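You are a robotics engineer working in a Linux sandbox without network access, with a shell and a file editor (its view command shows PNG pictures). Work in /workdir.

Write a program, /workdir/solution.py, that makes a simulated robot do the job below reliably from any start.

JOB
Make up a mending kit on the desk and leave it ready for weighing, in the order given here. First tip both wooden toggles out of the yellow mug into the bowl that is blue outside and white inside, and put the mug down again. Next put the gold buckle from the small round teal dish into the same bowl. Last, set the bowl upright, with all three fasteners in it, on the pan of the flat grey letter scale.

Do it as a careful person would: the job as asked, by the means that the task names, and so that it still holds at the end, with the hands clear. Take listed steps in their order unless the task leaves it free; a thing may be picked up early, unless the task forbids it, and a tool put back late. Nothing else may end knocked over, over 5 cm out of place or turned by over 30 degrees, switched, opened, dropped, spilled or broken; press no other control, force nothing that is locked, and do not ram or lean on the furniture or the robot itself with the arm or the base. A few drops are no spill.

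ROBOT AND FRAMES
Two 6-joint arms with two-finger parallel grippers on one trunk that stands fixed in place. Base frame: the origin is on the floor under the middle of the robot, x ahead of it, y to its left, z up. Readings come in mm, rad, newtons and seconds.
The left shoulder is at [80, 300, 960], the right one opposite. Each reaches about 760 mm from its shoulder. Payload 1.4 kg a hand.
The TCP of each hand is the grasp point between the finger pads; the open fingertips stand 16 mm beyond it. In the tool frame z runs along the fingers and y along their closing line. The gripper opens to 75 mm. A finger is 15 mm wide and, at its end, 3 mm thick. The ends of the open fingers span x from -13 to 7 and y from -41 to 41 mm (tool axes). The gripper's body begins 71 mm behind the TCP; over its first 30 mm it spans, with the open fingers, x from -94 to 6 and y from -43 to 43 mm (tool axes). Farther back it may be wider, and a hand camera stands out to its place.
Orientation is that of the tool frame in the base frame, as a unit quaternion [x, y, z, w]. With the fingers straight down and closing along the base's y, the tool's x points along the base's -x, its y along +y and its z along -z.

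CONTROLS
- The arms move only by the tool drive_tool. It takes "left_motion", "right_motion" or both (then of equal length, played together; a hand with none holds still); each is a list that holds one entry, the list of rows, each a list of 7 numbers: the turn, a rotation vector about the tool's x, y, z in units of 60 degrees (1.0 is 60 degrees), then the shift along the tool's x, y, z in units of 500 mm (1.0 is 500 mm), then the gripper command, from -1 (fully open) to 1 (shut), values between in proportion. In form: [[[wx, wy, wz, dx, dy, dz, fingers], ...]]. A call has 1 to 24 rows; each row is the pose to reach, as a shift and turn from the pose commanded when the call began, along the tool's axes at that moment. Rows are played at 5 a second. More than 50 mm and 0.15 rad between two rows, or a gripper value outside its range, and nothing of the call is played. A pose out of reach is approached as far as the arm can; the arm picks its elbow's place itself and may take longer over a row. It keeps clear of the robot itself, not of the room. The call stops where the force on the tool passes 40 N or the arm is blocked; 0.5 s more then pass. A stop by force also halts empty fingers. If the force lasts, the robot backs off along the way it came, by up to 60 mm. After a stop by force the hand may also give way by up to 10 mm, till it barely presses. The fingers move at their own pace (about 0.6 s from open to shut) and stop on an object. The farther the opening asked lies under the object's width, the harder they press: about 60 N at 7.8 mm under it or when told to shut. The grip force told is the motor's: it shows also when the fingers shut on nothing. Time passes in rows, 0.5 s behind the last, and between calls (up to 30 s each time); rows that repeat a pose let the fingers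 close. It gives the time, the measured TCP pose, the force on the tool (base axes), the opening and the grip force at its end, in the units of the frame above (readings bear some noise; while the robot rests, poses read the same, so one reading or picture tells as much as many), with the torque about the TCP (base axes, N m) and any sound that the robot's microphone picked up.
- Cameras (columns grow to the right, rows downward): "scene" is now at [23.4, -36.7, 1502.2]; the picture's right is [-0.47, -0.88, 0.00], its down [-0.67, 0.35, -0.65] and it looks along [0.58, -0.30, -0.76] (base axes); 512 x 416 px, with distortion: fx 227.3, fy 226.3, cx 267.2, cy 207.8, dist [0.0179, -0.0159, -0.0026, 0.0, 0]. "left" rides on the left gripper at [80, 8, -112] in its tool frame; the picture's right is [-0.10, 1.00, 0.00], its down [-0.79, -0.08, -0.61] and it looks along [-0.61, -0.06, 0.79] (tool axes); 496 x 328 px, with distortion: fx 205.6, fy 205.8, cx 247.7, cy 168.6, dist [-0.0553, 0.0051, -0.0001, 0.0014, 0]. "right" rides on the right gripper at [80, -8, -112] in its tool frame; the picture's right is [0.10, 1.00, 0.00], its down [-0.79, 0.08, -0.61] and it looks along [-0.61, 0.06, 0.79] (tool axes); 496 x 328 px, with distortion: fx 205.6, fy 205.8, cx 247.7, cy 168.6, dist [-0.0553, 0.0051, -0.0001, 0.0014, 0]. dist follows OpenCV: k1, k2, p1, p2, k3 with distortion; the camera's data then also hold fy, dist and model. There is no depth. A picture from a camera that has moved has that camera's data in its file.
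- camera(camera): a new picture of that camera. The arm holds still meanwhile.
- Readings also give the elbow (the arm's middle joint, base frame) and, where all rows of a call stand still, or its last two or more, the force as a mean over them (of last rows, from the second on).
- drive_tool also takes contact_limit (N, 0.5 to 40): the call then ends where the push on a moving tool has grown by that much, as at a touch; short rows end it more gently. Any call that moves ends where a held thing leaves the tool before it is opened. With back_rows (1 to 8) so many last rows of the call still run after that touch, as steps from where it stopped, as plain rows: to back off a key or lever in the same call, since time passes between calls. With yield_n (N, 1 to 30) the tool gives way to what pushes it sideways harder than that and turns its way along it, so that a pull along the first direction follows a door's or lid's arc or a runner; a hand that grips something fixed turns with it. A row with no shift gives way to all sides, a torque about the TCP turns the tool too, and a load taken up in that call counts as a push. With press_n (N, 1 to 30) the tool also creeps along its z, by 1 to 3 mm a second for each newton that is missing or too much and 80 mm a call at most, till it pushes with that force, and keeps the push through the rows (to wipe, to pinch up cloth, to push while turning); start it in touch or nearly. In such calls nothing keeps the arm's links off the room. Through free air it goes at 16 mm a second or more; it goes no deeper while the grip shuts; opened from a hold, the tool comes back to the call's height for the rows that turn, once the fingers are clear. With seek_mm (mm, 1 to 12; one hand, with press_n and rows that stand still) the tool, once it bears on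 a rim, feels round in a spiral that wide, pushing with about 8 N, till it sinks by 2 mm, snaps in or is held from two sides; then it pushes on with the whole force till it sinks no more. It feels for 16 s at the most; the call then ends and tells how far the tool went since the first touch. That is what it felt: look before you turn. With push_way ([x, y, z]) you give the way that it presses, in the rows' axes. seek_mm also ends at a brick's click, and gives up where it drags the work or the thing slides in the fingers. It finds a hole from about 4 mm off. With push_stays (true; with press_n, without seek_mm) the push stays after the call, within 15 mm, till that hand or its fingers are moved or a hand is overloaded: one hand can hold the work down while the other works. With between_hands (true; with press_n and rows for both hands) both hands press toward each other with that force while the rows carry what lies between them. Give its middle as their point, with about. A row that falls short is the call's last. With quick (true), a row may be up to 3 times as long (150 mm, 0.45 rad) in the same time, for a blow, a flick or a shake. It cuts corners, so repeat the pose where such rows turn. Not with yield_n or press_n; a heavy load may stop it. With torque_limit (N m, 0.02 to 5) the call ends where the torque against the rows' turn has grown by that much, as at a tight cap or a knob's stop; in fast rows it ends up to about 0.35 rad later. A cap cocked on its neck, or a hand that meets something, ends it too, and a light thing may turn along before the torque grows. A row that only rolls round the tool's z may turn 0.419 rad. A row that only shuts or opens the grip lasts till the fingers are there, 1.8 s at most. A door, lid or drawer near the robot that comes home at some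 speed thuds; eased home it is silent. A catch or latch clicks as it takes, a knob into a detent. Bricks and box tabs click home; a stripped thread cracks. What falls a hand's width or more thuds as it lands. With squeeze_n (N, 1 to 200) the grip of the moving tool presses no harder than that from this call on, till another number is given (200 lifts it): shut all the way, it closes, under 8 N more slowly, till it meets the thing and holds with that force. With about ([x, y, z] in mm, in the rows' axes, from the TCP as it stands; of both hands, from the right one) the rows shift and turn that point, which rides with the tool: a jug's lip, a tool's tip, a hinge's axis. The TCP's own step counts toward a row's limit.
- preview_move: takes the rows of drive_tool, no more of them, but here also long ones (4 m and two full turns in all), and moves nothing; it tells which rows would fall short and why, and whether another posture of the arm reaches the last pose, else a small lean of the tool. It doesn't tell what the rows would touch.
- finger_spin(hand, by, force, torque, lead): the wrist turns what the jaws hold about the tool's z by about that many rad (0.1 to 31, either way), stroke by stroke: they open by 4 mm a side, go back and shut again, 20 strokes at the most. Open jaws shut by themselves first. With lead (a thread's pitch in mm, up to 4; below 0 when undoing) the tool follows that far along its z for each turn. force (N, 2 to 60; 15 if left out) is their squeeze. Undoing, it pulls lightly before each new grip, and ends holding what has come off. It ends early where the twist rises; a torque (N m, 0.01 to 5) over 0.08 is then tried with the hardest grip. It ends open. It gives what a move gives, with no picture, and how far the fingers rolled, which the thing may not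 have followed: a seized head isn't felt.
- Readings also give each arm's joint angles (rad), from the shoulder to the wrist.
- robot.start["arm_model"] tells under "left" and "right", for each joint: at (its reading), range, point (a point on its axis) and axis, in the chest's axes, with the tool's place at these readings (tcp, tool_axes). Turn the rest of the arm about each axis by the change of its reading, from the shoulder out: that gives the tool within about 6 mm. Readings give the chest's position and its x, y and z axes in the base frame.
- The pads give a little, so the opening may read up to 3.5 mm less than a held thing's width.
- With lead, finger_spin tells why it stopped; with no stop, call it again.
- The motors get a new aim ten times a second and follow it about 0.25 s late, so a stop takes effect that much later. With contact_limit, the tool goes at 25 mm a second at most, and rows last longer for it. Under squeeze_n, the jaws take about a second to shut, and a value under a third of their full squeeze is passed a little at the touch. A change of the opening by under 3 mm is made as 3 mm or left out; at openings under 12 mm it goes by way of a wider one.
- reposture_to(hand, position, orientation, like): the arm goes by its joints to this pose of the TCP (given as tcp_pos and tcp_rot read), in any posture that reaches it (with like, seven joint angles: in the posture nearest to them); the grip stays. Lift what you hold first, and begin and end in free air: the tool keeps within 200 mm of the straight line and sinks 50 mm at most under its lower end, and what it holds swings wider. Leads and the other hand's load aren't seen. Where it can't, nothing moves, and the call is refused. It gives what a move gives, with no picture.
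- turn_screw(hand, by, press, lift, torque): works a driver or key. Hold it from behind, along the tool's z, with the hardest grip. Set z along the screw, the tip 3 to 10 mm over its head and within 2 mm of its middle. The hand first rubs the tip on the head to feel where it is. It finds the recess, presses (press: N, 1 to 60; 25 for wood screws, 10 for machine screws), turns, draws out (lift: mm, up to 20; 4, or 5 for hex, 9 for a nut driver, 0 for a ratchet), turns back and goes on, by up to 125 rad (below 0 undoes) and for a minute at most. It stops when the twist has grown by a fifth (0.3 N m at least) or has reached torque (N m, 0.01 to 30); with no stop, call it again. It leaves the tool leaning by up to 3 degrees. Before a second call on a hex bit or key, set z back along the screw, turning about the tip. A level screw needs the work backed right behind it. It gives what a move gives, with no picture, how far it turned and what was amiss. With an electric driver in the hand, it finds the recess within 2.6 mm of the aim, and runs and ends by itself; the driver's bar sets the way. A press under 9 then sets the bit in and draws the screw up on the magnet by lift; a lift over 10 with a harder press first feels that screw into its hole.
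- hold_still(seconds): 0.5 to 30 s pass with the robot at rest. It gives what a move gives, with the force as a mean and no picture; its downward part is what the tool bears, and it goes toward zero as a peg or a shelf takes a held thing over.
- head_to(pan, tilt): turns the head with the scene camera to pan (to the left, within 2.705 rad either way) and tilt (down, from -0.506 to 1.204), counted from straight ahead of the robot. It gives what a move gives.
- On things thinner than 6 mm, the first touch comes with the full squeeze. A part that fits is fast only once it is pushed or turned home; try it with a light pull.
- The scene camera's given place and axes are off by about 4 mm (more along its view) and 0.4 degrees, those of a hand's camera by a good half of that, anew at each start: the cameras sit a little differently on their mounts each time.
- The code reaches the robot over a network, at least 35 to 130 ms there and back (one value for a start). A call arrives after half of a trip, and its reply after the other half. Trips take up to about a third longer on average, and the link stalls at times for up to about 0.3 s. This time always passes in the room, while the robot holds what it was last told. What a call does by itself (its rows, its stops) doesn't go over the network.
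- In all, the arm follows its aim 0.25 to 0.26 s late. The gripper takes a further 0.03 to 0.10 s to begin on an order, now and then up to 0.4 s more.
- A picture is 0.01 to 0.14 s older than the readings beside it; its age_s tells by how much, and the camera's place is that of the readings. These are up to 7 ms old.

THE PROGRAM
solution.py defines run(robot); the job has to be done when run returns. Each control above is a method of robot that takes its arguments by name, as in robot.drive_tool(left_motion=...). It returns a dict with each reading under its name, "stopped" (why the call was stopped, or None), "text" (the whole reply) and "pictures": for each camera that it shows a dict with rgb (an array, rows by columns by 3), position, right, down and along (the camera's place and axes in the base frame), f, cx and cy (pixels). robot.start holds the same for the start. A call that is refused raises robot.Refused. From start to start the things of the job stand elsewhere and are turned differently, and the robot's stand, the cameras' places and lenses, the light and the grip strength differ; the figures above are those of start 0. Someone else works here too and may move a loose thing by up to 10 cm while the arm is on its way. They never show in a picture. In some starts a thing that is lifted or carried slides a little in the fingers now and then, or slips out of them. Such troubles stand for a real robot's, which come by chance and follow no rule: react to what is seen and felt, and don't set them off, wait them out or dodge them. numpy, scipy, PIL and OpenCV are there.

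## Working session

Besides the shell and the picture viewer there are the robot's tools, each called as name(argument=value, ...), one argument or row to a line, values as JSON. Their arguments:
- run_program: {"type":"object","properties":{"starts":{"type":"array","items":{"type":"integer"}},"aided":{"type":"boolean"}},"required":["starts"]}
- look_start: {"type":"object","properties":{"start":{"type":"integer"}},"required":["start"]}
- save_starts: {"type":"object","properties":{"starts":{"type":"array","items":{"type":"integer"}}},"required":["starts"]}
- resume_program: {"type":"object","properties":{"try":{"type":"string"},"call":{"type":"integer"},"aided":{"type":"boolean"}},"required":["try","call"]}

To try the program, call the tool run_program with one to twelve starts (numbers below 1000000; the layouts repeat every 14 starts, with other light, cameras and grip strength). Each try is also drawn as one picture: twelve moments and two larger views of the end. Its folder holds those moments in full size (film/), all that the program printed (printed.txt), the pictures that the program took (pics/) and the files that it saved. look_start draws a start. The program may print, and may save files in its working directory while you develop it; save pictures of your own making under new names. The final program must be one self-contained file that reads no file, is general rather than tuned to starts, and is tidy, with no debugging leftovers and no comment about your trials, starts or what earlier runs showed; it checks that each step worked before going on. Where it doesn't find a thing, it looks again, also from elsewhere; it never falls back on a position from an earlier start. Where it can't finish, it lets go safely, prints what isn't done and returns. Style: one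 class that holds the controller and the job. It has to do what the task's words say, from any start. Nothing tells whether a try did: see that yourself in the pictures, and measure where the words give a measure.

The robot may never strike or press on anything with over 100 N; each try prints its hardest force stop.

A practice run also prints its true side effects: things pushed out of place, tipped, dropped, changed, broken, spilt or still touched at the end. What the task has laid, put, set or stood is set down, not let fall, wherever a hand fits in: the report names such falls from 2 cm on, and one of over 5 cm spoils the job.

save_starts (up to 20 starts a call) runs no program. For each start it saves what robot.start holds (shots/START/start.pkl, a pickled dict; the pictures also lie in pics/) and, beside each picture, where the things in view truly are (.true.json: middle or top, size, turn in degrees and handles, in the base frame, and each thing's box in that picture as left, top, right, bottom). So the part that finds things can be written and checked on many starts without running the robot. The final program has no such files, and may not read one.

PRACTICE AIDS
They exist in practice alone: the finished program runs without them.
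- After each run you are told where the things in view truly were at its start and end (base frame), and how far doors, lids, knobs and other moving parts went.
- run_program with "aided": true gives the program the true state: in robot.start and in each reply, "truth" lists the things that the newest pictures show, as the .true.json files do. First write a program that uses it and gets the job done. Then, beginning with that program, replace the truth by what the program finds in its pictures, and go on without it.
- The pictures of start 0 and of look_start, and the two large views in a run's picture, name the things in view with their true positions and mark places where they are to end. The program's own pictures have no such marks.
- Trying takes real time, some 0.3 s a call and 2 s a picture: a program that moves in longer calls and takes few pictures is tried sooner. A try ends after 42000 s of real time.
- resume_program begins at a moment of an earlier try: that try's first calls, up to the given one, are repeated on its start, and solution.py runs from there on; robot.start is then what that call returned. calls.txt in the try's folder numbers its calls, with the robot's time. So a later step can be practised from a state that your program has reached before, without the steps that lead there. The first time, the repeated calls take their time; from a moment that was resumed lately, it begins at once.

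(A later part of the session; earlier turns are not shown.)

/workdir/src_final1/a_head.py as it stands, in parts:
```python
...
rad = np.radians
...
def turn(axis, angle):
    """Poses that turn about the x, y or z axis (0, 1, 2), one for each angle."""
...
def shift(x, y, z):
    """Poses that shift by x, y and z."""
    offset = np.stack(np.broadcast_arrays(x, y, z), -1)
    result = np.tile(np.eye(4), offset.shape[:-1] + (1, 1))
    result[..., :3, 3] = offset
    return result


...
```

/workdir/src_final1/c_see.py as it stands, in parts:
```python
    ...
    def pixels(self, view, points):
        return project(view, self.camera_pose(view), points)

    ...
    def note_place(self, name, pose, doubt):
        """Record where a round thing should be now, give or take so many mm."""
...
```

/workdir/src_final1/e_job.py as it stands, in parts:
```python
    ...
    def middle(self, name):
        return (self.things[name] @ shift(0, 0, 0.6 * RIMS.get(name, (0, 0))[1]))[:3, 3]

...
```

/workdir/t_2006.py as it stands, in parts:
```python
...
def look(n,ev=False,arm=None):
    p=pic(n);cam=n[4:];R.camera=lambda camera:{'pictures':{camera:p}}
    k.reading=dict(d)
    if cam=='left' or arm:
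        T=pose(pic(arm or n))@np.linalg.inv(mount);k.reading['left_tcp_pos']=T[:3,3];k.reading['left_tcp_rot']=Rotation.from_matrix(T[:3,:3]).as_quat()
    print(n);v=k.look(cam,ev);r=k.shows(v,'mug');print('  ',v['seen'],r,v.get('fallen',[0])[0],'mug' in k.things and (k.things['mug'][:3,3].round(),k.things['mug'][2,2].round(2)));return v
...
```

```bash
cd /workdir && cat src/a_head.py && cat t_2006.py t_2006b.py replay.py
```

```text
"""Make up a mending kit: toggles and buckle into the bowl, the bowl onto the scale.

Lengths are in mm and angles in rad. Poses are 4 x 4 matrices in the base frame. The frame of
a thing has its origin under the thing's middle and z upward; the mug's x points to its handle.
"""
import contextlib
import re

import cv2
import numpy as np
from scipy.optimize import minimize
from scipy.spatial.transform import Rotation

rad = np.radians
HANDS = ('left', 'right')

# The arms. Joints are counted as on the right arm, the wrist's swing from its middle.
ARM_BASE = {'left': np.array([60., 300., 960.]), 'right': np.array([60., -300., 960.])}
JOINT_AXES = (2, 1, 1, 1, 0, 2)
LINKS = np.array([[20., 0, 0], [0, 0, 264], [-60, 0, 245], [0, 0, 74], [0, 0, 0],
                  [43.9, 0, 166.2]])
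JOINT_LOW = np.array([-2.5, -1.535, 0.42, -1.535, -1.535, -2.059])
JOINT_HIGH = np.array([2.5, 2.059, 3.054, 1.535, 1.535, 2.059])
STIFFNESS = np.array([80e3, 80e3, 80e3, 10e3, 10e3, 10e3])      # N mm per rad
FRICTION_PLAY = rad([0.18, 0.5, 0.4, 0.45, 0.25, 0.3])
OFFSET_SPREAD = rad([1.3, 1.1, 1.3, 2.5, 2.2, 3.5])             # of true against read angles
ROW_LIMITS = (48., 0.145)                                       # shift and turn of one row
FULL_OPENING, WORK_OPENING, SHUT = 75., 46., 1.5
FINGER_TIP = 16.
HAND_CAMERA = np.array([80., 0., -112.])
HAND_BALLS = np.array([(x, y, -86, 16) for x in (-9, -44, -79) for y in (-38, 0, 38)]
                      + [(-44, 0, -125, 36), (-44, 0, -166, 42), (80, 0, -112, 26),
                         (40, 0, -108, 14)], float)              # x, y, z, radius in tool axes
FINGER_BALLS = np.array([(-3., 4, 9, 7), (-3, 6, -15, 9), (-27, 6, -17, 9), (-3, 10, -45, 10),
                         (-52, 10, -41, 10), (-82, 10, -58, 10)])       # y counted from the pad
PLATE_FRONT, PLATE_TOP = 165., 835.                             # the plate that bears the arms
BASE_RADIUS, BASE_TOP = 60., 1010.

# The things.
DESK = 760.
LITTER = 20.                                        # room for small things that lie about
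RIMS = {'mug': (37.8, 95.), 'bowl': (74., 68.), 'dish': (54., 22.)}     # radius, height
WALLS = {'mug': np.array([(36.3, 1), (38, 14), (39, 35), (39.3, 94)]),
         'bowl': np.array([(33, 0), (37, 7), (49.6, 18), (57.3, 26), (64.3, 36), (70, 48),
                           (75, 67.5)])}
INNER_COLOURS = {'mug': 'plain', 'bowl': 'plain', 'dish': 'teal'}
OUTER_COLOURS = {'mug': 'yellow', 'bowl': 'navy'}
MUG_RADIUS, MUG_HEIGHT = 39., 95.
YAWS = rad(np.arange(0, 360, 2))                    # the ways that the mug's handle may point
HANDLE = np.array([(40., 70), (52, 80), (63, 74), (71, 55), (66, 35), (54, 20), (40, 14)])
BOWL_FLOOR, DISH_FLOOR, DISH_FLOOR_RADIUS = 7., 4., 39.
BUCKLE_SIZE = (32., 24.)
PINCH_ROOM = 8.                                     # between the buckle and each open finger
TOGGLE_AREA, BUCKLE_AREA = 260., 300.               # as they show from above, in square mm
SCALE_SIZE, SCALE_HEIGHT, PAN_SHIFT = (220., 170.), 18., 18.
DISPLAY_SIZE, DISPLAY_SHIFT, DISPLAY_TINT = (22., 56.), 86., 0.11
WEIGHTS = {'mug': (3.2, 45.), 'bowl': (3., 30.), 'buckle': (0., 2.)}    # N, height of its centre
LIFT = 25.                                          # of a thing, to try the hold
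LAST_TILT = rad(132)                                # of the mug over the bowl
LAYING = ((108, 0, 104), (64, 0, 102), (20, 8, 62), (0, 12, 22))    # out, ahead, up from the bowl
HOLD_SPREAD = (8, 3, 8, 0.1, 0.25, 0.1)             # of a held thing's shift and turn in the tool
WIDEST_GRIPS = {'mug': 30., 'bowl': 20., 'buckle': 42.}
IMPOSSIBLE = 100.                                   # the cost of a plan that cannot be followed

# Where the estimate keeps the error of each camera and the place of each round thing.
SLOTS = {'scene': np.arange(0, 6), 'left': np.arange(6, 12), 'right': np.arange(12, 18),
         'mug': np.arange(18, 20), 'bowl': np.arange(20, 22), 'dish': np.arange(22, 24)}


def turn(axis, angle):
    """Poses that turn about the x, y or z axis (0, 1, 2), one for each angle."""
    angle = np.asarray(angle, float)
    result = np.tile(np.eye(4), angle.shape + (1, 1))
    i, j = (axis + 1) % 3, (axis + 2) % 3
    result[..., i, i] = result[..., j, j] = np.cos(angle)
    result[..., j, i] = np.sin(angle)
    result[..., i, j] = -np.sin(angle)
    return result


def shift(x, y, z):
    """Poses that shift by x, y and z."""
    offset = np.stack(np.broadcast_arrays(x, y, z), -1)
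    result = np.tile(np.eye(4), offset.shape[:-1] + (1, 1))
    result[..., :3, 3] = offset
    return result


def pose_from(rotation, position):
    result = shift(*position)
    result[:3, :3] = rotation.as_matrix()
    return result


def nudged(error):
    """The pose of a small shift and turn, given as six numbers."""
    return pose_from(Rotation.from_rotvec(error[3:]), error[:3])


def rotation_vector(pose):
    return Rotation.from_matrix(pose[:3, :3]).as_rotvec()


def straight_line(start, goal, longest, widest):
    """Poses that lead from a start to a goal, in steps of a longest shift and a widest turn."""
    change = np.linalg.solve(start, goal)
    whole = np.r_[change[:3, 3], rotation_vector(change)]
    count = int(max(np.linalg.norm(whole[:3]) / longest, np.linalg.norm(whole[3:]) / widest)) + 1
    return [start @ nudged(whole * (i + 1) / count) for i in range(count)]


def fingers_down(bearing, lean):
    """The tool pointing down, leaning forward along a bearing, its camera behind it."""
    return turn(2, bearing) @ turn(1, np.pi - np.asarray(lean))


def way_in(tools, back=50, height=15):
    """For each grasp, the pose from which the tool goes into it, and the grasp itself."""
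    return np.stack([shift(0, 0, height) @ tools @ shift(0, 0, -back), tools], -3)


def way_down(tools, height):
    return np.stack([shift(0, 0, height) @ tools, tools], -3)


def cheapest(costs, choices):
    best = np.argmin(costs)
    return costs[best], choices[best]


def other_than(hand):
    return HANDS[hand == 'left']


def carried(pose, points):
    """Points given in a pose's frame, in the base frame."""
    return points @ np.swapaxes(pose[..., :3, :3], -1, -2) + pose[..., None, :3, 3]


def ring(radius, height, count=24):
    angle = np.linspace(0, 2 * np.pi, count, endpoint=False)
    return np.stack([radius * np.cos(angle), radius * np.sin(angle), np.full(count, height)], 1)


def combinations(*choices):
    return [grid.ravel() for grid in np.meshgrid(*choices, indexing='ij')]


def bearing_of(vector):
    return np.arctan2(vector[..., 1], vector[..., 0])


def elevation(vector):
    return np.arctan2(vector[2], np.hypot(*vector[:2]))


def wrapped(angle):
    return (angle + np.pi) % (2 * np.pi) - np.pi


def ramp(value, zero, one):
    return np.clip((value - zero) / (one - zero), 0, 1)


def corner_distance(beside, above):
    """Distance from a solid, given how far points lie beside it and above it."""
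    return (np.hypot(np.maximum(beside, 0), np.maximum(above, 0))
            + np.minimum(np.maximum(beside, above), 0))


def arm_frames(hand, joints):
    """The frames of the six joints and of the tool."""
    frames, frame = [], shift(*ARM_BASE[hand])
    for i, axis in enumerate(JOINT_AXES):
        frames.append(frame @ turn(axis, joints[..., i]))
        frame = frames[-1] @ shift(*LINKS[i])
    return frames + [frame]


def tool_at(hand, joints):
    return arm_frames(hand, joints)[-1]


def joints_for(hand, tool):
    """Joint angles for tool poses; beyond its reach the elbow comes out under its limit."""
    x_axis, y_axis, z_axis = (tool[..., :3, i] for i in range(3))
    wrist = tool[..., :3, 3] - tool[..., :3, :3] @ LINKS[5] - ARM_BASE[hand]
    base = np.arctan2(wrist[..., 1], wrist[..., 0])
    cos, sin = np.cos(base), np.sin(base)
    swing = np.arcsin(np.clip(z_axis[..., 0] * sin - z_axis[..., 1] * cos, -1, 1))
    pitch = np.arctan2(z_axis[..., 0] * cos + z_axis[..., 1] * sin, z_axis[..., 2])
    out = np.hypot(wrist[..., 0], wrist[..., 1]) - LINKS[0, 0] - LINKS[3, 2] * np.sin(pitch)
    up = wrist[..., 2] - LINKS[3, 2] * np.cos(pitch)
    upper, fore = np.linalg.norm(LINKS[1:3], axis=1)
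    bend = np.arccos(np.clip((out ** 2 + up ** 2 - upper ** 2 - fore ** 2) / (2 * upper * fore),
                             -1, 1))
    shoulder = np.arctan2(out, up) - np.arctan2(fore * np.sin(bend), upper + fore * np.cos(bend))
    elbow = bend - np.arctan2(LINKS[2, 0], LINKS[2, 2])
    swing_axis = np.stack([np.cos(pitch) * cos, np.cos(pitch) * sin, -np.sin(pitch)], -1)
    roll = np.arctan2(-(swing_axis * y_axis).sum(-1), (swing_axis * x_axis).sum(-1))
    return np.stack([base, shoulder, elbow, wrapped(pitch - shoulder - elbow), swing, roll], -1)


def twist(hand, tools):
    """How far the wrist is swung and rolled at the end of each row of tool poses."""
    return np.linalg.norm(joints_for(hand, tools[:, -1])[:, 4:], axis=1)


def outline(name):
    """Points on the outside of a thing, in its own frame."""
    if name == 'mug':
        rings = [ring(MUG_RADIUS, z, 16) for z in np.linspace(0, MUG_HEIGHT, 4)]
        return np.vstack(rings + [np.insert(HANDLE[1:-1] + (5, 0), 1, 0, axis=1)])
    if name == 'bowl':
        return np.vstack([ring(radius, z, 20) for radius, z in WALLS[name]])
    return ring(np.hypot(*BUCKLE_SIZE) / 2, 0, 8)


def wall_line(name, eye):
    """A closed line round the part of a vessel's outer wall that shows from a point."""
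    radii, heights = WALLS[name].T
    run, end = (np.arange(18) + 0.5) / 9 - 1, np.ones(18)
    z = np.interp(np.r_[-end, run, end, -run], (-1, 1), heights[[0, -1]])
    radius, flare = (np.interp(z, heights, part) for part in (radii, np.gradient(radii, heights)))
    half = np.arccos(np.clip((radius + flare * (eye[2] - z)) / np.hypot(*eye[:2]), -0.9, 0.9))
    angle = bearing_of(eye) + half * np.r_[run, end, -run, -end]
    return np.stack([radius * np.cos(angle), radius * np.sin(angle), z], 1)


def lines_of(name, eye):
    """The closed lines that a round thing shows from a point in its frame, by their colours."""
    radius, height = RIMS[name]
    slope, lines = elevation(eye - (0, 0, height)), {}
    if slope > rad(7 if name == 'bowl' else 11):
        lines[INNER_COLOURS[name]] = ring(radius, height, 72)
    if name in WALLS and slope < rad(55 if name == 'mug' else 14) and np.linalg.norm(eye) < 450:
        lines[OUTER_COLOURS[name]] = wall_line(name, eye)
    return lines


def handle_grasp(lean):
    """The tool with its pads on the sides of the mug's handle, leaning toward the mug."""
    return shift(66, 0, 61) @ fingers_down(np.pi, lean)


def rim_grasp(side, lean):
    """The tool with its pads on the mug's wall, leaning along it to one side (1 or -1)."""
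    return shift(37.5, 0, 81) @ fingers_down(side * np.pi / 2, lean)


def bowl_grasp(side, lean):
    """The tool with its pads flat on the bowl's wall, leaning along it to one side (1 or -1)."""
    return (shift(69.5, -7 * side, 52) @ turn(1, rad(15) - 0.09 * lean)
            @ fingers_down(side * np.pi / 2, lean))


def tipping_poses(mug, bowl, bearing, lip, rise, last, lag):
    """The mug, first upright and low on its own side of the bowl, tilts toward a bearing. Its lip,
    at an angle from the handle, goes over the bowl's rim and sinks with the wall just above that
    rim. To give the hand room, its yaw may lag at first and it may rise at last."""
    tilts = last * np.interp(np.arange(25), (0, 12, 24), (0.001, 0.62, 1))
    early, side = ramp(tilts, rad(66), 0), wrapped(bearing_of((bowl - mug)[:, 3]) - bearing)
    way = MUG_RADIUS + 25 + RIMS['bowl'][0] * early
    height = (np.clip(RIMS['bowl'][1] + 16 + 50 / np.tan(tilts), 60, MUG_HEIGHT + LIFT)
              + np.maximum(rise - 90 * (last - tilts), 0))
    yaw = lag * wrapped(bearing_of(mug[:, 0]) + lip - bearing) - side
    return (shift(*bowl[:3, 3]) @ turn(2, bearing + early * side) @ shift(-way, 0, height)
            @ turn(2, early * yaw) @ shift(MUG_RADIUS, 0, 0) @ turn(1, tilts)
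            @ shift(-MUG_RADIUS, 0, -MUG_HEIGHT) @ turn(2, -lip))


def fallen_pose(x, y, bearing, tilt, side):
    """The mug with its middle over a place, tilted toward a bearing. It rests on the desk, and
    so does its handle, on one side (1 or -1)."""
    tilt = np.clip(tilt, rad(45), rad(90))
    roll = side * (np.arccos(min((MUG_RADIUS + 38 / np.tan(tilt)) / 75, 1)) + rad(6))
    height = MUG_RADIUS * np.sin(tilt) + MUG_HEIGHT / 2 * np.cos(tilt)
    return (shift(x, y, DESK + height) @ turn(2, bearing) @ turn(1, tilt) @ turn(2, roll)
            @ shift(0, 0, -MUG_HEIGHT / 2))


def upright(pose):
    return pose[2, 2] > np.cos(rad(25))


def project(view, camera, points):
    """Pixels of points in a picture taken from a camera pose; far off where there are none."""
    local = (np.asarray(points, float) - camera[:3, 3]) @ camera[:3, :3]
    depth = np.maximum(local[..., 2], 1.)
    x, y = local[..., 0] / depth, local[..., 1] / depth
    k1, k2, p1, p2, k3 = view.get('dist', np.zeros(5))
    r2 = np.minimum(x * x + y * y, 3.)
    gain = 1 + r2 * (k1 + r2 * (k2 + r2 * k3))
    x, y = (x * gain + 2 * p1 * x * y + p2 * (r2 + 2 * x * x) * (r2 < 3),
            y * gain + 2 * p2 * x * y + p1 * (r2 + 2 * y * y) * (r2 < 3))
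    pixels = np.stack([view['cx'] + view['f'] * x, view['cy'] + view.get('fy', view['f']) * y], -1)
    return np.clip(pixels, -5000, 5000)


def sample(image, pixels):
    """An image's values at a two-dimensional array of pixels; zero outside of it."""
    return cv2.remap(image, pixels.astype(np.float32), None, cv2.INTER_LINEAR)


def paint(image, pixels, value):
    """Fill the convex hull of some pixels."""
    hull = cv2.convexHull(np.round(pixels * 16).astype(np.int32))
    cv2.fillConvexPoly(image, hull, value, shift=4)


def colour_layers(rgb):
    """How much each pixel belongs to each colour, with the cast judged from the wood in view."""
    smooth = cv2.GaussianBlur(rgb.astype(np.float32), (0, 0), 0.7)
    red, blue = (np.log((smooth[..., i] + 6) / (smooth[..., 1] + 6)) for i in (0, 2))
    wood = (red > 0.25) & (red < 0.75) & (blue < -0.3) & (blue > -0.9)
    if wood.mean() > 0.05:
        red -= np.clip(np.median(red[wood]) - 0.43, -0.1, 0.1)
        blue -= np.clip(np.median(blue[wood]) + 0.54, -0.12, 0.12)
    return {
        'smooth': smooth,
        'light': np.log(smooth[..., 1] + 6),
        'red': red,
        'blue': blue,
        'plain': (ramp(red, 0.28, 0.17) * ramp(red, -0.22, -0.12)
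                  * ramp(blue, -0.62, -0.42) * ramp(blue, 0.2, 0.08)),
        'yellow': (ramp(-blue - 1.3 * red, 0.15, 0.4) * ramp(red, -0.05, 0.05)
                   * ramp(blue, -0.45, -0.6)),
        'teal': ramp(red, -0.08, -0.22) * ramp(blue, -0.45, -0.3) * ramp(blue, 0.3, 0.15),
        'navy': ramp(blue, -0.25, 0.1),
        'wood': ramp(red, 0.17, 0.28) * ramp(-blue - 1.3 * red, 0.5, 0.25),
        'gold': np.clip(-blue - np.maximum(1.3 * red, -0.7 * red), -0.5, 1.),
    }


def stencil(half, step, angle=0.):
    """Coordinates of a square grid, along and across a direction."""
    count = int(np.ceil(half / step))
    x, y = np.mgrid[-count:count + 1, -count:count + 1] * float(step)
    return x * np.cos(angle) + y * np.sin(angle), y * np.cos(angle) - x * np.sin(angle)


def beyond(size, along, across):
    """How far points lie outside of a rectangle round the origin."""
    return np.maximum(np.abs(along) - size[0] / 2, np.abs(across) - size[1] / 2)


def share(layer, free, shape, doubt=0.12):
    """At each place, the mean of a layer under a shape; lower where little of that is seen."""
    kernel = (shape / shape.sum()).astype(np.float32)
    total, seen = (cv2.filter2D(image, -1, kernel, borderType=cv2.BORDER_CONSTANT)
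                   for image in (layer * free, free))
    return total / (seen + doubt) * (1 + doubt)


def peak(score):
    return np.unravel_index(np.argmax(score), score.shape)


class MendingKit:
    """The controller and the job. A step that goes wrong raises RuntimeError and is redone."""

    def __init__(self, robot):
        self.robot = robot
        self.reading = robot.start
        spread = np.concatenate([[4, 4, 6], [0.007] * 3, OFFSET_SPREAD, OFFSET_SPREAD, [1e3] * 6])
        self.estimate = np.zeros(len(spread))
        self.covariance = np.diag(spread ** 2)
        self.things = {}                # poses of the things as last seen or set down
        self.mug_place = None           # where the mug was last seen standing
        self.handled = set()            # things that a hand has gripped
        self.held = dict.fromkeys(HANDS)        # name of a held thing and its pose in the tool
        self.buckle_in_dish = shift(0, 0, DISH_FLOOR)       # None while it lies elsewhere
        self.handle_signs = np.zeros(len(YAWS))     # what speaks for each of YAWS
        self.sent = {hand: self.read_tool(hand) for hand in HANDS}
        self.aim = {hand: self.read_joints(hand) for hand in HANDS}
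        self.home = dict(self.aim)
        self.opening = {hand: min(self.width(hand), FULL_OPENING) for hand in HANDS}
        self.play = {hand: np.zeros(6) for hand in HANDS}
        self.trim = {hand: np.zeros(6) for hand in HANDS}
        self.looked_from = dict(self.aim)
        self.at_work = set()            # hands that have left their first place
        self.mishaps = dict.fromkeys(HANDS, 0)      # how often a hand has failed in this step
from replay import *
import json
d=pickle.load(open('shots/4/start.pkl','rb'))
def pic(n):
    p=json.load(open(f'keep2006/{n}.json'));p['rgb']=cv2.imread(f'keep2006/{n}.png')[:,:,::-1].copy();return p
def pose(p): return pose_from(Rotation.from_matrix(np.stack([p['right'],p['down'],p['along']],1)),p['position'])
R=types.SimpleNamespace(start=d);k=MendingKit(R)
mount=np.linalg.solve(k.read_tool('left'),pose(d['pictures']['left']))
_m=MendingKit.measure
def meas(s,v,name,g):
    v.pop('mugness',0);v.pop('fit',0);r=_m(s,v,name,g)
    if name=='mug':print('   guess',g[:2,3].round(),'fit',v.get('fit'),'mugness',v.get('mugness'),r)
    return r
MendingKit.measure=meas
def look(n,ev=False,arm=None):
    p=pic(n);cam=n[4:];R.camera=lambda camera:{'pictures':{camera:p}}
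    k.reading=dict(d)
    if cam=='left' or arm:
        T=pose(pic(arm or n))@np.linalg.inv(mount);k.reading['left_tcp_pos']=T[:3,3];k.reading['left_tcp_rot']=Rotation.from_matrix(T[:3,:3]).as_quat()
    print(n);v=k.look(cam,ev);r=k.shows(v,'mug');print('  ',v['seen'],r,v.get('fallen',[0])[0],'mug' in k.things and (k.things['mug'][:3,3].round(),k.things['mug'][2,2].round(2)));return v
if __name__=='__main__':
    look('001_scene',True);look('005_scene',True)
    k.note_place('mug',shift(672,262,760)@turn(2,rad(140)),6.);k.handled={'mug'};k.mug_place=k.things['mug']
    look('157_scene',arm='156_left')
    for n in '159_left 161_left 164_left'.split():look(n)
    look('173_scene',True);look('174_scene');look('178_left');look('181_left')
from t_2006 import *
look('001_scene',True);look('005_scene',True)
k.note_place('mug',shift(762,235,760)@turn(2,rad(147)),10.);k.handled={'mug'}
ims=[]
for n in('173_scene','178_left'):
    v=look(n);c=k.pixels(v,k.middle('mug')).round().astype(int);h=25 if 'scene' in n else 60;z=300/(2*h)
    cut=lambda im:cv2.resize(im[c[1]-h:c[1]+h,c[0]-h:c[0]+h],(300,300),interpolation=cv2.INTER_NEAREST)
    a=cut(v['rgb'][:,:,::-1]).copy()
    for col,l in lines_of('mug',np.linalg.solve(k.things['mug'],k.camera_pose(v))[:3,3]).items():
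        px=k.pixels(v,carried(k.things['mug'],l));e,_,f,_=k.edges_beside(v,col,px,3)
        for p,q,ok in zip(px,e,f):cv2.circle(a,tuple(((p-c+h+.5)*z).astype(int).tolist()),2,(0,255,0) if ok and np.linalg.norm(p-q)<1.5 else (0,0,255),-1)
    ims.append(np.hstack([a]+[cv2.cvtColor((cut(v[l])*255).astype(np.uint8),cv2.COLOR_GRAY2BGR) for l in('plain','yellow')]))
cv2.imwrite('v/a.png',np.vstack(ims))
import sys,pickle,time,numpy as np,cv2,types,glob
exec(''.join(open(f'/workdir/src/{f}.py').read() for f in('a_head','b_motion','c_see','d_plan','e_job')))
np.set_printoptions(precision=2,suppress=True,linewidth=200)
_fl=MendingKit.fit_lines
def _fit(self,view,*a):
    r=_fl(self,view,*a);view['fit']=r[2].round(2);return r
MendingKit.fit_lines=_fit
def views(run):
    return pickle.load(open(glob.glob(f'/workdir/runs/{run}*/views.pkl')[0],'rb'))
def restore(e):
    n,cam,ev,state,pic,tr=e
    k=MendingKit.__new__(MendingKit);k.__dict__.update(pickle.loads(state))
    k.__dict__.setdefault('handle_signs',np.zeros(180))
    k.__dict__.setdefault('buckle_in_dish',shift(0,0,4))
    k.__dict__.setdefault('looked_from',dict(k.home));k.__dict__.setdefault('mug_place',np.eye(4));k.__dict__.setdefault('mishaps',dict.fromkeys(HANDS,0))
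    k.__dict__.setdefault('handled',{'mug','bowl'} if n>20 else set())
    k.robot=types.SimpleNamespace(camera=lambda camera:{'pictures':{camera:pic}})
    return k
def draw(k,v,n=''):
    im=(v['rgb'][:,:,::-1]*(.6+.4*v['free'][...,None])).astype(np.uint8).copy()
    T=dict(k.things)
    for h in HANDS:
        if k.held[h]:T[k.held[h][0]]=k.held_pose(h)
    for name,p in T.items():
        pts=ring(*RIMS[name],36) if name in RIMS else np.array([(x,y,0) for x in np.linspace(-110,110,12) for y in(-85,85)]+[(x,y,0) for y in np.linspace(-85,85,10) for x in(-110,110)]) if name=='scale' else np.array([(x,y,3) for x in(-16,16) for y in(-12,12)])
        for q in k.pixels(v,carried(p,pts)):cv2.circle(im,tuple(int(round(a)) for a in q),1,(0,255,0) if name in v.get('seen',[]) else (0,0,255),-1)
    cv2.putText(im,str(n),(4,16),0,.5,(0,255,255),1)
    return cv2.copyMakeBorder(im,0,416-im.shape[0],0,512-im.shape[1],cv2.BORDER_CONSTANT)
def grid(ims,cols=3):
    ims=ims+[ims[0]*0]*(-len(ims)%cols)
    cv2.imwrite('/workdir/v/a.png',np.vstack([np.hstack(ims[i:i+cols]) for i in range(0,len(ims),cols)]))
if __name__=='__main__':
    ims=[]
    for arg in sys.argv[1:]:
        run,ns=arg.split(':')
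        for e in views(run):
            if str(e[0]) in ns.split(','):
                k=restore(e);v=k.look(e[1],e[2]);print(run,e[0],v['seen']);ims.append(draw(k,v,f'{run} {e[0]}'))
    grid(ims)
```

```bash
cd /workdir && cat src/e_job.py
```

```text
    # ------------------------------------------------------------------ handling

    def swung(self, hand, toward, most):
        """An arm's first joint angles, with only its base turned toward some others."""
        joints = self.home[hand] + self.offsets(hand)
        joints[0] += np.clip(toward[0] - joints[0], -most, most)
        return joints

    def resting(self, hand):
        """The joint angles at which an arm waits, or will wait once it is parked."""
        return self.swung(hand, self.joints(hand), rad(7))

    def gate(self, hand, toward):
        """The pose through which a hand comes and goes, clear of whatever it waits beside."""
        return tool_at(hand, self.swung(hand, toward, rad(22)))

    def park(self, hand):
        """Take an arm back, the way that it came, to near its first place."""
        if hand in self.at_work:
            self.opening[hand] = FULL_OPENING
            for goal in self.gate(hand, self.joints(hand)), tool_at(hand, self.resting(hand)):
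                self.follow(hand, self.route(hand, goal, land=False))
            self.at_work.remove(hand)

    def unfold(self, hand):
        """Move a hand straight outward if its camera is close to the arm's base."""
        tool, base = self.aimed_tool(hand), self.aim[hand][0]
        room = np.linalg.norm((carried(tool, HAND_CAMERA[None])[0] - ARM_BASE[hand])[:2])
        if room < BASE_RADIUS + 45:
            way = BASE_RADIUS + 75 - room
            self.slide(hand, shift(way * np.cos(base), way * np.sin(base), 0) @ tool, step=30)
            self.home[hand] = self.aim[hand]

    def travel(self, hand, goal):
        """Take a hand to a tool pose, and the other one out of its way."""
        self.park(other_than(hand))
        if hand not in self.at_work:
            self.at_work.add(hand)
            self.unfold(hand)
            gate = self.gate(hand, joints_for(hand, goal))
            self.follow(hand, self.route(hand, gate, land=False), pause=0)
        self.follow(hand, self.route(hand, goal))

    def choose(self, plan):
        """The hand that suits a plan best, with a liking for the one that is at work."""
        return min(HANDS, key=lambda hand: (plan(hand)[0] + self.mishaps[hand]
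                                            - 1.5 * (hand in self.at_work)))

    def require(self, *names):
        for name in names:
            if name not in self.things:
                raise RuntimeError(f'the {name} was not found')

    def not_shown(self, camera, names):
        view = self.look(camera, everywhere=True)
        return {name for name in names if not self.shows(view, name)}

    def survey(self):
        """Find the things; where one does not show, look from elsewhere."""
        pan, tilt = self.reading['head pan, tilt']
        missing = self.not_shown('scene', {'scale', *RIMS})
        for hand in HANDS:
            if missing & RIMS.keys():
                missing = self.not_shown(hand, missing)
        for turned in (0.5, -0.5, 1.1, -1.1):
            if missing:
                self.reading = self.robot.head_to(pan=float(np.clip(pan + turned, -2.7, 2.7)),
                                                  tilt=0.9)
                missing = self.not_shown('scene', missing)
        if abs(self.reading['head pan, tilt'][0] - pan) > 0.1:
            self.reading = self.robot.head_to(pan=float(pan), tilt=float(tilt))
        for hand in HANDS:
            if missing:
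                gaze = 550 * np.array([np.cos(pan), np.sin(pan), 0]) - ARM_BASE[hand]
                self.travel(hand, shift(0, 0, 60) @ self.gate(hand, [bearing_of(gaze)]))
                missing = self.not_shown(hand, self.not_shown('scene', missing))
                self.park(hand)

    def middle(self, name):
        return (self.things[name] @ shift(0, 0, 0.6 * RIMS.get(name, (0, 0))[1]))[:3, 3]

    def inspect(self, name, hand=None, slope=rad(42), side=0.):
        """A hand camera's view of a thing from close by, following it if it has been moved."""
        for further in (0, 0, 0.7, -0.7):
            point = self.middle(name)

            def plan(hand):
                return self.plan_view(hand, point, slope, side + further)

            looker = hand if hand and plan(hand)[0] < IMPOSSIBLE else self.choose(plan)
            cost, tools = plan(looker)
            if cost >= IMPOSSIBLE:
                break
            self.opening[looker] = FULL_OPENING
            self.travel(looker, tools[0])
            view = self.look(looker)
            if not self.shows(view, name):
                self.look('scene')
            elif np.linalg.norm(self.middle(name) - point) < 45:
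                return view
        raise RuntimeError(f'the {name} does not show from close by')

    def sighted(self, hand, name):
        """Look for a thing and correct its place. One that a load is to go to may be hidden
        under that load, as long as it shows nowhere else."""
        scene = self.look('scene')
        if self.held[hand] and (self.shows(scene, name) or self.hides(scene, name)):
            return True
        return self.shows(self.look(hand), name) or self.shows(scene, name)

    def close_in(self, hand, name, plan):
        """Go to a plan's first pose, till the thing is seen to lie as planned. Gives its poses."""
        for _ in range(4):
            cost, tools = plan(hand)
            if cost >= IMPOSSIBLE:
                raise RuntimeError(f'the {hand} hand cannot get at the {name}')
            planned_for, load = self.things[name], self.held[hand]
            self.travel(hand, tools[0])
            if np.linalg.norm(self.lag(hand)) > 24:
                raise RuntimeError(f'something holds the {hand} arm back')
            self.settle(hand)
            if not self.sighted(hand, name):
                raise RuntimeError(f'the {name} is lost from sight')
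            corrected = self.things[name] @ np.linalg.inv(planned_for) @ tools
            if load:
                self.gauge(hand)
                corrected = corrected @ load[1] @ np.linalg.inv(self.held[hand][1])
            change = np.linalg.solve(tools[-1], corrected[-1])
            if np.linalg.norm(change[:3, 3]) < 12 and np.linalg.norm(rotation_vector(change)) < 0.1:
                self.slide(hand, corrected[0])
                return corrected
        raise RuntimeError(f'the {name} does not stay in its place')

    def approach(self, name, plan):
        """Look at a thing from close by and bring the hand that suits the plan before it.
        Gives that hand and the pose of its grasp."""
        for _ in range(3):
            hand = self.choose(plan)
            tool = plan(hand)[1][-1]
            side = bearing_of(tool[:, 2] - tool[:, 0]) - bearing_of(tool[:3, 3] - ARM_BASE[hand])
            self.inspect(name, hand, side=np.clip(wrapped(side) / 2, -0.5, 0.5))
            if self.choose(plan) != hand:
                hand = other_than(hand)
                self.inspect(name, hand)
            inspected, self.opening[hand] = self.things[name], FULL_OPENING
            tools = self.close_in(hand, name, plan)
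            if np.linalg.norm((self.things[name] - inspected)[:3, 3]) < 25:
                return hand, tools[-1]
        raise RuntimeError(f'the {name} does not stay in its place')

    def make_room(self, plan):
        """Shift the bowl, if that makes a plan possible."""
        cost, spot = self.spot_aside(plan)
        if cost < IMPOSSIBLE:
            hand = self.pick_up('bowl', self.plan_bowl)
            self.note_place('bowl', spot, 6.)
            self.put_back(hand)

    def pick_up(self, name, plan):
        """Grasp a thing and lift it a little. Gives the hand that holds it."""
        if name != 'bowl' and self.least_cost(plan) >= IMPOSSIBLE:
            self.make_room(plan)
        hand, tool = self.approach(name, plan)
        tool = self.reach_in(hand, name, tool)
        self.handled.add(name)
        self.fingers(hand, 0)
        self.held[hand] = name, np.linalg.solve(tool, self.things[name])
        self.check_hold(hand)
        grasp, width = self.grasp(hand), self.width(hand)
        self.slide(hand, shift(0, 0, LIFT) @ tool, step=6)
        self.check_hold(hand)
        self.gauge(hand)
        slid = np.linalg.solve(grasp, self.grasp(hand))[:3, 3]
        narrowed = name == 'buckle' and self.width(hand) < width - 3
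        if narrowed or np.linalg.norm(slid) > 11 and slid[2] < 0:
            raise RuntimeError(f'the {name} has slid in the fingers')
        self.settle(hand, 7)
        return hand

    def reach_in(self, hand, name, tool):
        """Bring the open fingers round a thing. Gives the pose of the grasp, corrected."""
        grasp = np.linalg.solve(self.things[name], tool)
        if name == 'buckle':
            return self.straddle(hand, tool, np.abs(grasp[:2, 1]) @ BUCKLE_SIZE)
        self.fingers(hand, WORK_OPENING, pause=2)
        self.slide(hand, tool, step=8)
        self.settle(hand)
        if name == 'mug' and name in self.look(hand)['seen']:
            if np.linalg.norm((self.things[name] @ grasp - tool)[:3, 3]) > 14:
                raise RuntimeError('the mug is not between the fingers')
            tool = self.things[name] @ grasp
            self.slide(hand, tool)
            self.settle(hand)
        return tool

    def straddle(self, hand, tool, width):
        """Stand the fingertips close beside a flat thing of some width, on what it lies on."""
        self.fingers(hand, width + 2 * PINCH_ROOM, pause=2)
        self.slide(hand, shift(0, 0, 7) @ tool, step=8)
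        self.settle(hand)
        self.touch_down(hand)
        self.fingers(hand, width + PINCH_ROOM, pause=2)
        self.touch_down(hand)
        return shift(0, 0, (self.tool(hand) - tool)[2, 3]) @ tool

    def holds(self, hand):
        return SHUT < self.width(hand) < WIDEST_GRIPS[self.held[hand][0]]

    def check_hold(self, hand):
        if not self.holds(hand):
            raise RuntimeError(f'the {hand} hand has no hold of the {self.held[hand][0]}')

    def set_down(self, hand, tool):
        """Lower a held thing till it stands, let it take its own weight, let go and back off."""
        self.slide(hand, shift(0, 0, -4) @ tool, step=5)
        self.check_hold(hand)
        name, place = self.held[hand][0], self.held_pose(hand)
        self.held[hand], self.trim[hand] = None, np.zeros(6)
        self.follow(hand, [self.joints(hand)])
        if name in RIMS:
            place[2, 3] = self.ground(place)
            self.note_place(name, place, 6.)
        self.withdraw(hand)

    def withdraw(self, hand, opening=WORK_OPENING):
        """Open the fingers, gently at first, unless they are shut on nothing. Draw them back
        or, where that lacks room, upward."""
        if self.width(hand) > SHUT:
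            self.fingers(hand, min(self.width(hand) + 10, opening))
            self.fingers(hand, opening, pause=2)
        tool = self.aimed_tool(hand)
        ways = np.array([way_in(tool)[:1], way_down(tool, 45)[:1]])
        cost = self.strain(hand, ways, None, ['desk', 'scale', *RIMS]) + (0, 4)
        self.slide(hand, *cheapest(np.minimum(cost, IMPOSSIBLE), ways)[1], step=10)

    def put_back(self, hand):
        above, tool = self.plan_return(hand)[1]
        if np.linalg.norm((tool - self.tool(hand))[:3, 3]) > 40:
            self.travel(hand, above)
            self.settle(hand, 4)
            self.gauge(hand)
            above, tool = self.plan_return(hand)[1]
            self.slide(hand, above)
        self.set_down(hand, tool)

    def let_go(self):
        """After trouble: set down what is still held, free the fingers, and clear the view."""
        for hand in list(self.at_work):
            if self.held[hand]:
                self.fingers(hand, 0)
            if self.held[hand] and self.holds(hand):
                self.put_back(hand)
            else:
                if self.held[hand]:
                    self.note_loss(hand)
                self.withdraw(hand, self.opening[hand] or WORK_OPENING)
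            self.park(hand)
            self.anchor(hand)

    def note_loss(self, hand):
        """A thing has left the fingers: it is to be looked for under them."""
        name, pose = self.held[hand][0], self.held_pose(hand)
        self.held[hand] = None
        pose[2, 3] = self.ground(pose)
        if name == 'buckle':
            self.things[name], self.buckle_in_dish = shift(*pose[:3, 3]), None
        else:
            self.note_place(name, pose, 30.)

    # ------------------------------------------------------------------ the job

    def tip_toggles(self):
        self.require('mug', 'bowl')
        for _ in range(3):
            if upright(self.things['mug']) and self.least_cost(self.plan_handle) < IMPOSSIBLE:
                break
            self.stand_by_rim()
        hand = self.pick_up('mug', self.plan_handle)
        tools = self.close_in(hand, 'bowl', lambda hand: self.plan_tipping(hand, self.grasp(hand)))
        joints = joints_for(hand, tools)
        self.follow(hand, joints, pause=5)
        self.follow(hand, joints[::-1])
        self.put_back(hand)

    def stand_by_rim(self):
        """Take the mug by its rim and stand it with its handle better in reach."""
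        self.put_back(self.pick_up('mug', self.plan_rim))
        self.inspect('mug')

    def right_mug(self):
        if not upright(self.things['mug']):
            self.stand_by_rim()

    def lay_buckle(self):
        self.require('dish', 'bowl')
        hand = self.pick_up('buckle', self.plan_buckle)
        cost, tools = self.plan_upending(hand)
        if cost < IMPOSSIBLE:
            self.travel(hand, tools[0])
        self.slide(hand, *self.close_in(hand, 'bowl', self.plan_laying)[1:], step=22, pause=0)
        self.check_hold(hand)
        self.held[hand] = None
        self.withdraw(hand, self.width(hand) + 14)

    def weigh_bowl(self):
        self.require('bowl', 'scale')
        hand = self.pick_up('bowl', self.plan_bowl)
        tools = self.close_in(
            hand, 'scale', lambda hand: self.plan_weighing(hand, self.grasp(hand), self.tool(hand)))
        self.set_down(hand, tools[-1])

    def look_into_bowl(self, buckle):
        """Whether the buckle, or else both toggles, show in the bowl from one of three sides."""
        self.require('bowl')
        for side in (0., 0.8, -0.8):
            view = self.inspect('bowl', slope=rad(62), side=side)
            toggles, gold = self.bowl_contents(view)
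            if gold if buckle else toggles >= 2:
                return True
        return False

    def toggles_are_in(self):
        return self.look_into_bowl(buckle=False)

    def mug_stands(self):
        if not (self.shows(self.look('scene'), 'mug') and upright(self.things['mug'])):
            self.inspect('mug')
        return upright(self.things['mug'])

    def buckle_is_in(self):
        return self.look_into_bowl(buckle=True)

    def bowl_is_on_pan(self):
        self.require('bowl', 'scale')
        for hand in HANDS:
            self.park(hand)
        if self.not_shown('scene', {'bowl', 'scale'}):
            self.survey()
            self.inspect('bowl')
        off = self.things['bowl'][:3, 3] - self.pan()
        return abs(off[2]) < 5 and np.linalg.norm(off) < 36

    def achieve(self, step, is_done):
        """Do a step till it is seen to be done, some times at the most."""
        troubled, self.mishaps = False, dict.fromkeys(HANDS, 0)
        for _ in range(6):
            try:
                if troubled:
                    self.let_go()
                    self.survey()
                    if is_done():
                        return True
                step()
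                if is_done():
                    return True
                troubled = False
            except (RuntimeError, self.robot.Refused) as trouble:
                print(f'Trouble: {trouble}')
                troubled = True
                for hand in self.at_work:
                    self.mishaps[hand] += 1
        return False

    def run(self):
        steps = [('tip both toggles into the bowl', self.tip_toggles, self.toggles_are_in),
                 ('stand the mug on the desk', self.right_mug, self.mug_stands),
                 ('put the buckle into the bowl', self.lay_buckle, self.buckle_is_in),
                 ('set the bowl on the scale', self.weigh_bowl, self.bowl_is_on_pan)]
        self.survey()
        while steps and self.achieve(*steps[0][1:]):
            steps.pop(0)
        try:
            self.let_go()
        except (RuntimeError, self.robot.Refused) as trouble:
            print(f'Trouble: {trouble}')
        if steps:
            print('Not done: ' + '; '.join(step[0] for step in steps))
        else:
            print('The mending kit stands on the scale.')


def run(robot):
    MendingKit(robot).run()
```

```bash
cd /workdir && python3 t_2006.py; cat t_all.py t_fall.py t_starts.py; ls runs | tr '\n' ' '; ls shots | wc -l; nproc
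```

```text
001_scene
   guess [502. 260.] fit [0.26] mugness None False
   guess [506. 220.] fit [0.28] mugness None False
   {'bowl', 'dish', 'scale'} False 0 False
005_scene
   guess [662. 284.] fit [1.] mugness 0.7736963 True
   {'mug', 'bowl', 'dish', 'scale'} True 0 (array([663., 281., 760.]), np.float64(1.0))
157_scene
   guess [672. 262.] fit [0.] mugness None False
   {'bowl', 'dish'} False 0 (array([672., 262., 760.]), np.float64(1.0))
159_left
   guess [672. 262.] fit [0.71 0.62] mugness 0.79744124 True
   {'mug'} True 0 (array([769., 235., 760.]), np.float64(1.0))
161_left
   guess [769. 235.] fit [0.58 0.42] mugness 0.8113281 True
   {'mug'} True 0 (array([769., 231., 760.]), np.float64(1.0))
164_left
   guess [769. 231.] fit [0.78 0.79] mugness 0.8154183 True
   {'mug'} True 0 (array([774., 228., 760.]), np.float64(1.0))
173_scene
   guess [774. 228.] fit [0.67] mugness 0.6328054 True
   {'mug', 'bowl', 'dish', 'scale'} True 0 (array([769., 235., 760.]), np.float64(1.0))
174_scene
   guess [769. 235.] fit [0.64] mugness 0.6432974 True
   {'mug', 'bowl', 'dish', 'scale'} True 0 (array([768., 235., 760.]), np.float64(1.0))
178_left
   guess [768. 235.] fit [0.54 0.26] mugness None False
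   set() True (np.float64(-0.79), array([784., 219.]), array([ 48., 102.,  57.])) (array([752., 184., 799.]), np.float64(0.0))
181_left
   guess [752. 184.] fit [0.1  0.07] mugness None False
   guess [772. 236.] fit [0.71 0.75] mugness 0.8212465 True
   {'mug'} True 0 (array([776., 233., 760.]), np.float64(1.0))
# replay of all recent runs: reports looks whose estimate is far from the truth
from t_seq import *
from multiprocessing import Pool
def one(run):
    o=[];n=0
    for e,k,v in seq(run):
        T={t['name']:t for t in e[5] or []};E={}
        for name in v['seen']:
            t=T.get(N[name])
            if t is None or k.holder(name):continue
            p=k.pan() if name=='scale' else k.things[name][:3,3]
            c=np.array((t.get('centre') or t['top'])[:2],float);y=rad(t.get('yaw',0))
            if name=='mug':c-=19*np.array([np.cos(y),np.sin(y)])
            n+=1
            if np.linalg.norm(p[:2]-c)>24 or name=='mug' and abs(wrapped(bearing_of(k.things[name][:,0])-y))>.3:o.append(f'{e[0]}{e[1][0]}:{name}{(p[:2]-c).round()}')
    return run,n,o
if __name__=='__main__':
    R=[d.split('/')[1] for p in sys.argv[1:] for d in sorted(glob.glob(f'runs/{p}*/views.pkl'))]
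    res=Pool(4).map(one,R);print(len(R),'runs',sum(r[1] for r in res),'sightings')
    for run,n,o in res:
        if o:print(run,len(o),*o[:4])
from replay import *
ims=[]
for run in sys.argv[1:]:
    V=views(run);n=0
    for e in V:
        t={x['name']:x for x in e[5] or []}.get('mug')
        if t and t.get('tilt',0)>20 and e[2]!='gauge' and t['centre'][2]>700 and n<16:
            k=restore(e)
            if any(k.held.values()):continue
            n+=1;v=k.look(e[1],e[2]);t0=time.time();r=k.find_fallen_mug(v)
            print(run,e[0],e[1],'UP' if 'mug' in v['seen'] else '',r,'%.1fs'%(time.time()-t0),' '.join(f'{a:.2f}{b}{c}' for a,b,c in v.get('fallen',[])),((k.things['mug']@shift(19,0,47.5))[:3,3]-t['centre']).round() if r else '',t['tilt'],'part %.2f'%v.get('part',0))
            if r:
                im=draw(k,v,e[0])
                for q in k.pixels(v,carried(k.things['mug'],outline('mug'))):cv2.circle(im,tuple(int(round(a)) for a in q),1,(255,0,0),-1)
                ims.append(im)
grid(ims[:3]+ims[-3:])
# first look on all saved starts
from t_seq import *
import os,json
from truth import truth
bad=0
for s in sorted(map(int,os.listdir('shots'))):
    d=pickle.load(open(f'shots/{s}/start.pkl','rb'))
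    k=MendingKit(types.SimpleNamespace(start=d,camera=lambda camera:d));tr=list(truth(s)['all'].values());o=''
    for c in('scene','left','right'):
        v=k.look(c,True);o+=f' | {c[0]}'+errs(k,v,tr)
        if c=='scene':o+=' '+' '.join(f'{np.round(np.array(v[a],float),2)}' for a in('mugness','bowlcol','scale') if a in v)
    print(s,o)
002_start10 003_start10 004_start10 004_start3 005_start13 005_start6 006_start8 007_start3 007_start4 007_start8 008_start3 008_start4 009_start4 010_start4 010_start6 010_start8 011_start8 012_start112 012_start113 012_start114 012_start117 012_start119 012_start121 013_start112 014_start113 015_start113 016_start113 017_start113 018_start119 019_start113 019_start117 019_start119 019_start121 020_start113 021_start115 021_start116 021_start118 021_start122 021_start123 021_start124 021_start125 022_start123 023_start115 023_start126 023_start127 023_start128 023_start129 023_start130 023_start131 023_start133 024_start133 025_start128 025_start133 025_start140 025_start141 025_start144 025_start150 026_start142 026_start143 026_start145 026_start146 026_start147 026_start149 026_start158 027_start151 027_start152 027_start153 027_start154 028_start151 028_start152 028_start154 028_start155 029_start160 029_start161 029_start163 029_start164 029_start165 029_start166 029_start167 029_start168 029_start169 029_start170 029_start171 030_start171 031_start160 031_start163 031_start164 031_start170 032_start172 032_start173 032_start174 032_start175 032_start177 032_start178 033_start181 033_start183 033_start184 033_start185 033_start186 033_start188 033_start189 033_start192 034_start181 034_start186 034_start200 034_start214 035_start196 035_start198 035_start199 035_start201 035_start228 036_start198 037_start202 037_start203 037_start205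 037_start206 037_start207 038_start210 038_start211 038_start212 038_start213 038_start215 038_start216 039_start1000 039_start1001 039_start1003 039_start1004 039_start1005 039_start1006 039_start1007 039_start1012 040_start1006 041_start1012 041_start1026 041_start1040 042_start301 042_start303 042_start304 042_start305 042_start306 042_start307 042_start308 042_start309 042_start310 042_start311 042_start312 042_start313 043_start2002 043_start2003 043_start2004 043_start2005 043_start2006 043_start2007 043_start2008 20
2
```

```bash
cd /workdir && cat > t_2006c.py <<'EOF'
from t_2006 import *
look('001_scene',True);look('005_scene',True)
k.note_place('mug',shift(762,235,760)@turn(2,rad(147)),10.);k.handled={'mug'}
ims=[]
for n in('173_scene','178_left','181_left'):
    v=look(n);c=k.pixels(v,k.middle('mug')).round().astype(int);h=20 if 'scene' in n else 50;z=400/(2*h)
    cut=lambda im:cv2.resize(im[c[1]-h:c[1]+h,c[0]-h:c[0]+h],(400,400),interpolation=cv2.INTER_NEAREST)
    ims.append(cut(v['rgb'][:,:,::-1]))
    col=slice(c[1]-h,c[1]+h,1 if h==20 else 3)
    if n=='178_left':
      for y in range(c[1]-h,c[1]+h,3):print(y,v['smooth'][y,c[0]].round(),'r %.2f b %.2f plain %.2f yel %.2f'%tuple(v[l][y,c[0]] for l in('red','blue','plain','yellow')))
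cv2.imwrite('v/a.png',np.hstack(ims))
EOF
python3 t_2006c.py | tail -45
```

```text
   guess [662. 284.] fit [1.] mugness 0.7736963 True
   {'dish', 'scale', 'mug', 'bowl'} True 0 (array([663., 281., 760.]), np.float64(1.0))
173_scene
   guess [762. 235.] fit [0.67] mugness 0.63092977 True
   {'bowl', 'scale', 'dish', 'mug'} True 0 (array([756., 237., 760.]), np.float64(1.0))
178_left
   guess [756. 237.] fit [0.56 0.29] mugness 0.83873934 True
   {'mug'} True 0 (array([765., 236., 760.]), np.float64(1.0))
74 [54. 31.  0.] r 0.54 b -1.81 plain 0.00 yel 1.00
77 [56. 31.  0.] r 0.55 b -1.83 plain 0.00 yel 1.00
80 [61. 35.  0.] r 0.55 b -1.91 plain 0.00 yel 1.00
83 [64. 37.  0.] r 0.54 b -1.92 plain 0.00 yel 1.00
86 [68. 39.  0.] r 0.54 b -1.99 plain 0.00 yel 1.00
89 [71. 42.  0.] r 0.53 b -2.06 plain 0.00 yel 1.00
92 [73. 42.  0.] r 0.54 b -2.04 plain 0.00 yel 1.00
95 [75. 44.  0.] r 0.54 b -2.12 plain 0.00 yel 1.00
98 [79. 46.  0.] r 0.53 b -2.10 plain 0.00 yel 1.00
101 [80. 46.  0.] r 0.54 b -2.11 plain 0.00 yel 1.00
104 [81. 48.  0.] r 0.52 b -2.20 plain 0.00 yel 1.00
107 [82. 48.  0.] r 0.53 b -2.17 plain 0.00 yel 1.00
110 [82. 49.  0.] r 0.52 b -2.14 plain 0.00 yel 1.00
113 [82. 49.  0.] r 0.51 b -2.14 plain 0.00 yel 1.00
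116 [81. 47.  0.] r 0.54 b -2.18 plain 0.00 yel 1.00
119 [81. 48.  0.] r 0.52 b -2.18 plain 0.00 yel 1.00
122 [82. 49.  1.] r 0.52 b -2.05 plain 0.00 yel 1.00
125 [81. 48.  0.] r 0.52 b -2.20 plain 0.00 yel 1.00
128 [82. 49.  1.] r 0.51 b -2.07 plain 0.00 yel 1.00
131 [83. 50.  1.] r 0.51 b -2.01 plain 0.00 yel 1.00
134 [84. 50.  2.] r 0.51 b -1.93 plain 0.00 yel 1.00
137 [84. 52.  3.] r 0.48 b -1.86 plain 0.00 yel 1.00
140 [109.  78.  22.] r 0.36 b -1.08 plain 0.00 yel 1.00
143 [97. 76. 39.] r 0.28 b -0.61 plain 0.00 yel 0.39
146 [85. 67. 40.] r 0.26 b -0.48 plain 0.13 yel 0.00
149 [85. 68. 40.] r 0.25 b -0.47 plain 0.18 yel 0.00
152 [89. 71. 43.] r 0.26 b -0.46 plain 0.17 yel 0.00
155 [89. 72. 44.] r 0.25 b -0.45 plain 0.23 yel 0.00
158 [88. 70. 43.] r 0.26 b -0.43 plain 0.16 yel 0.00
161 [141. 105.  70.] r 0.33 b -0.37 plain 0.00 yel 0.00
164 [114.  74.  39.] r 0.45 b -0.57 plain 0.00 yel 0.00
167 [93. 64. 33.] r 0.39 b -0.59 plain 0.00 yel 0.00
170 [99. 71. 41.] r 0.36 b -0.50 plain 0.00 yel 0.00
173 [100.  74.  43.] r 0.33 b -0.49 plain 0.00 yel 0.00
181_left
   guess [765. 236.] fit [0.71 0.76] mugness 0.81975555 True
   {'mug'} True 0 (array([771., 235., 760.]), np.float64(1.0))
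```

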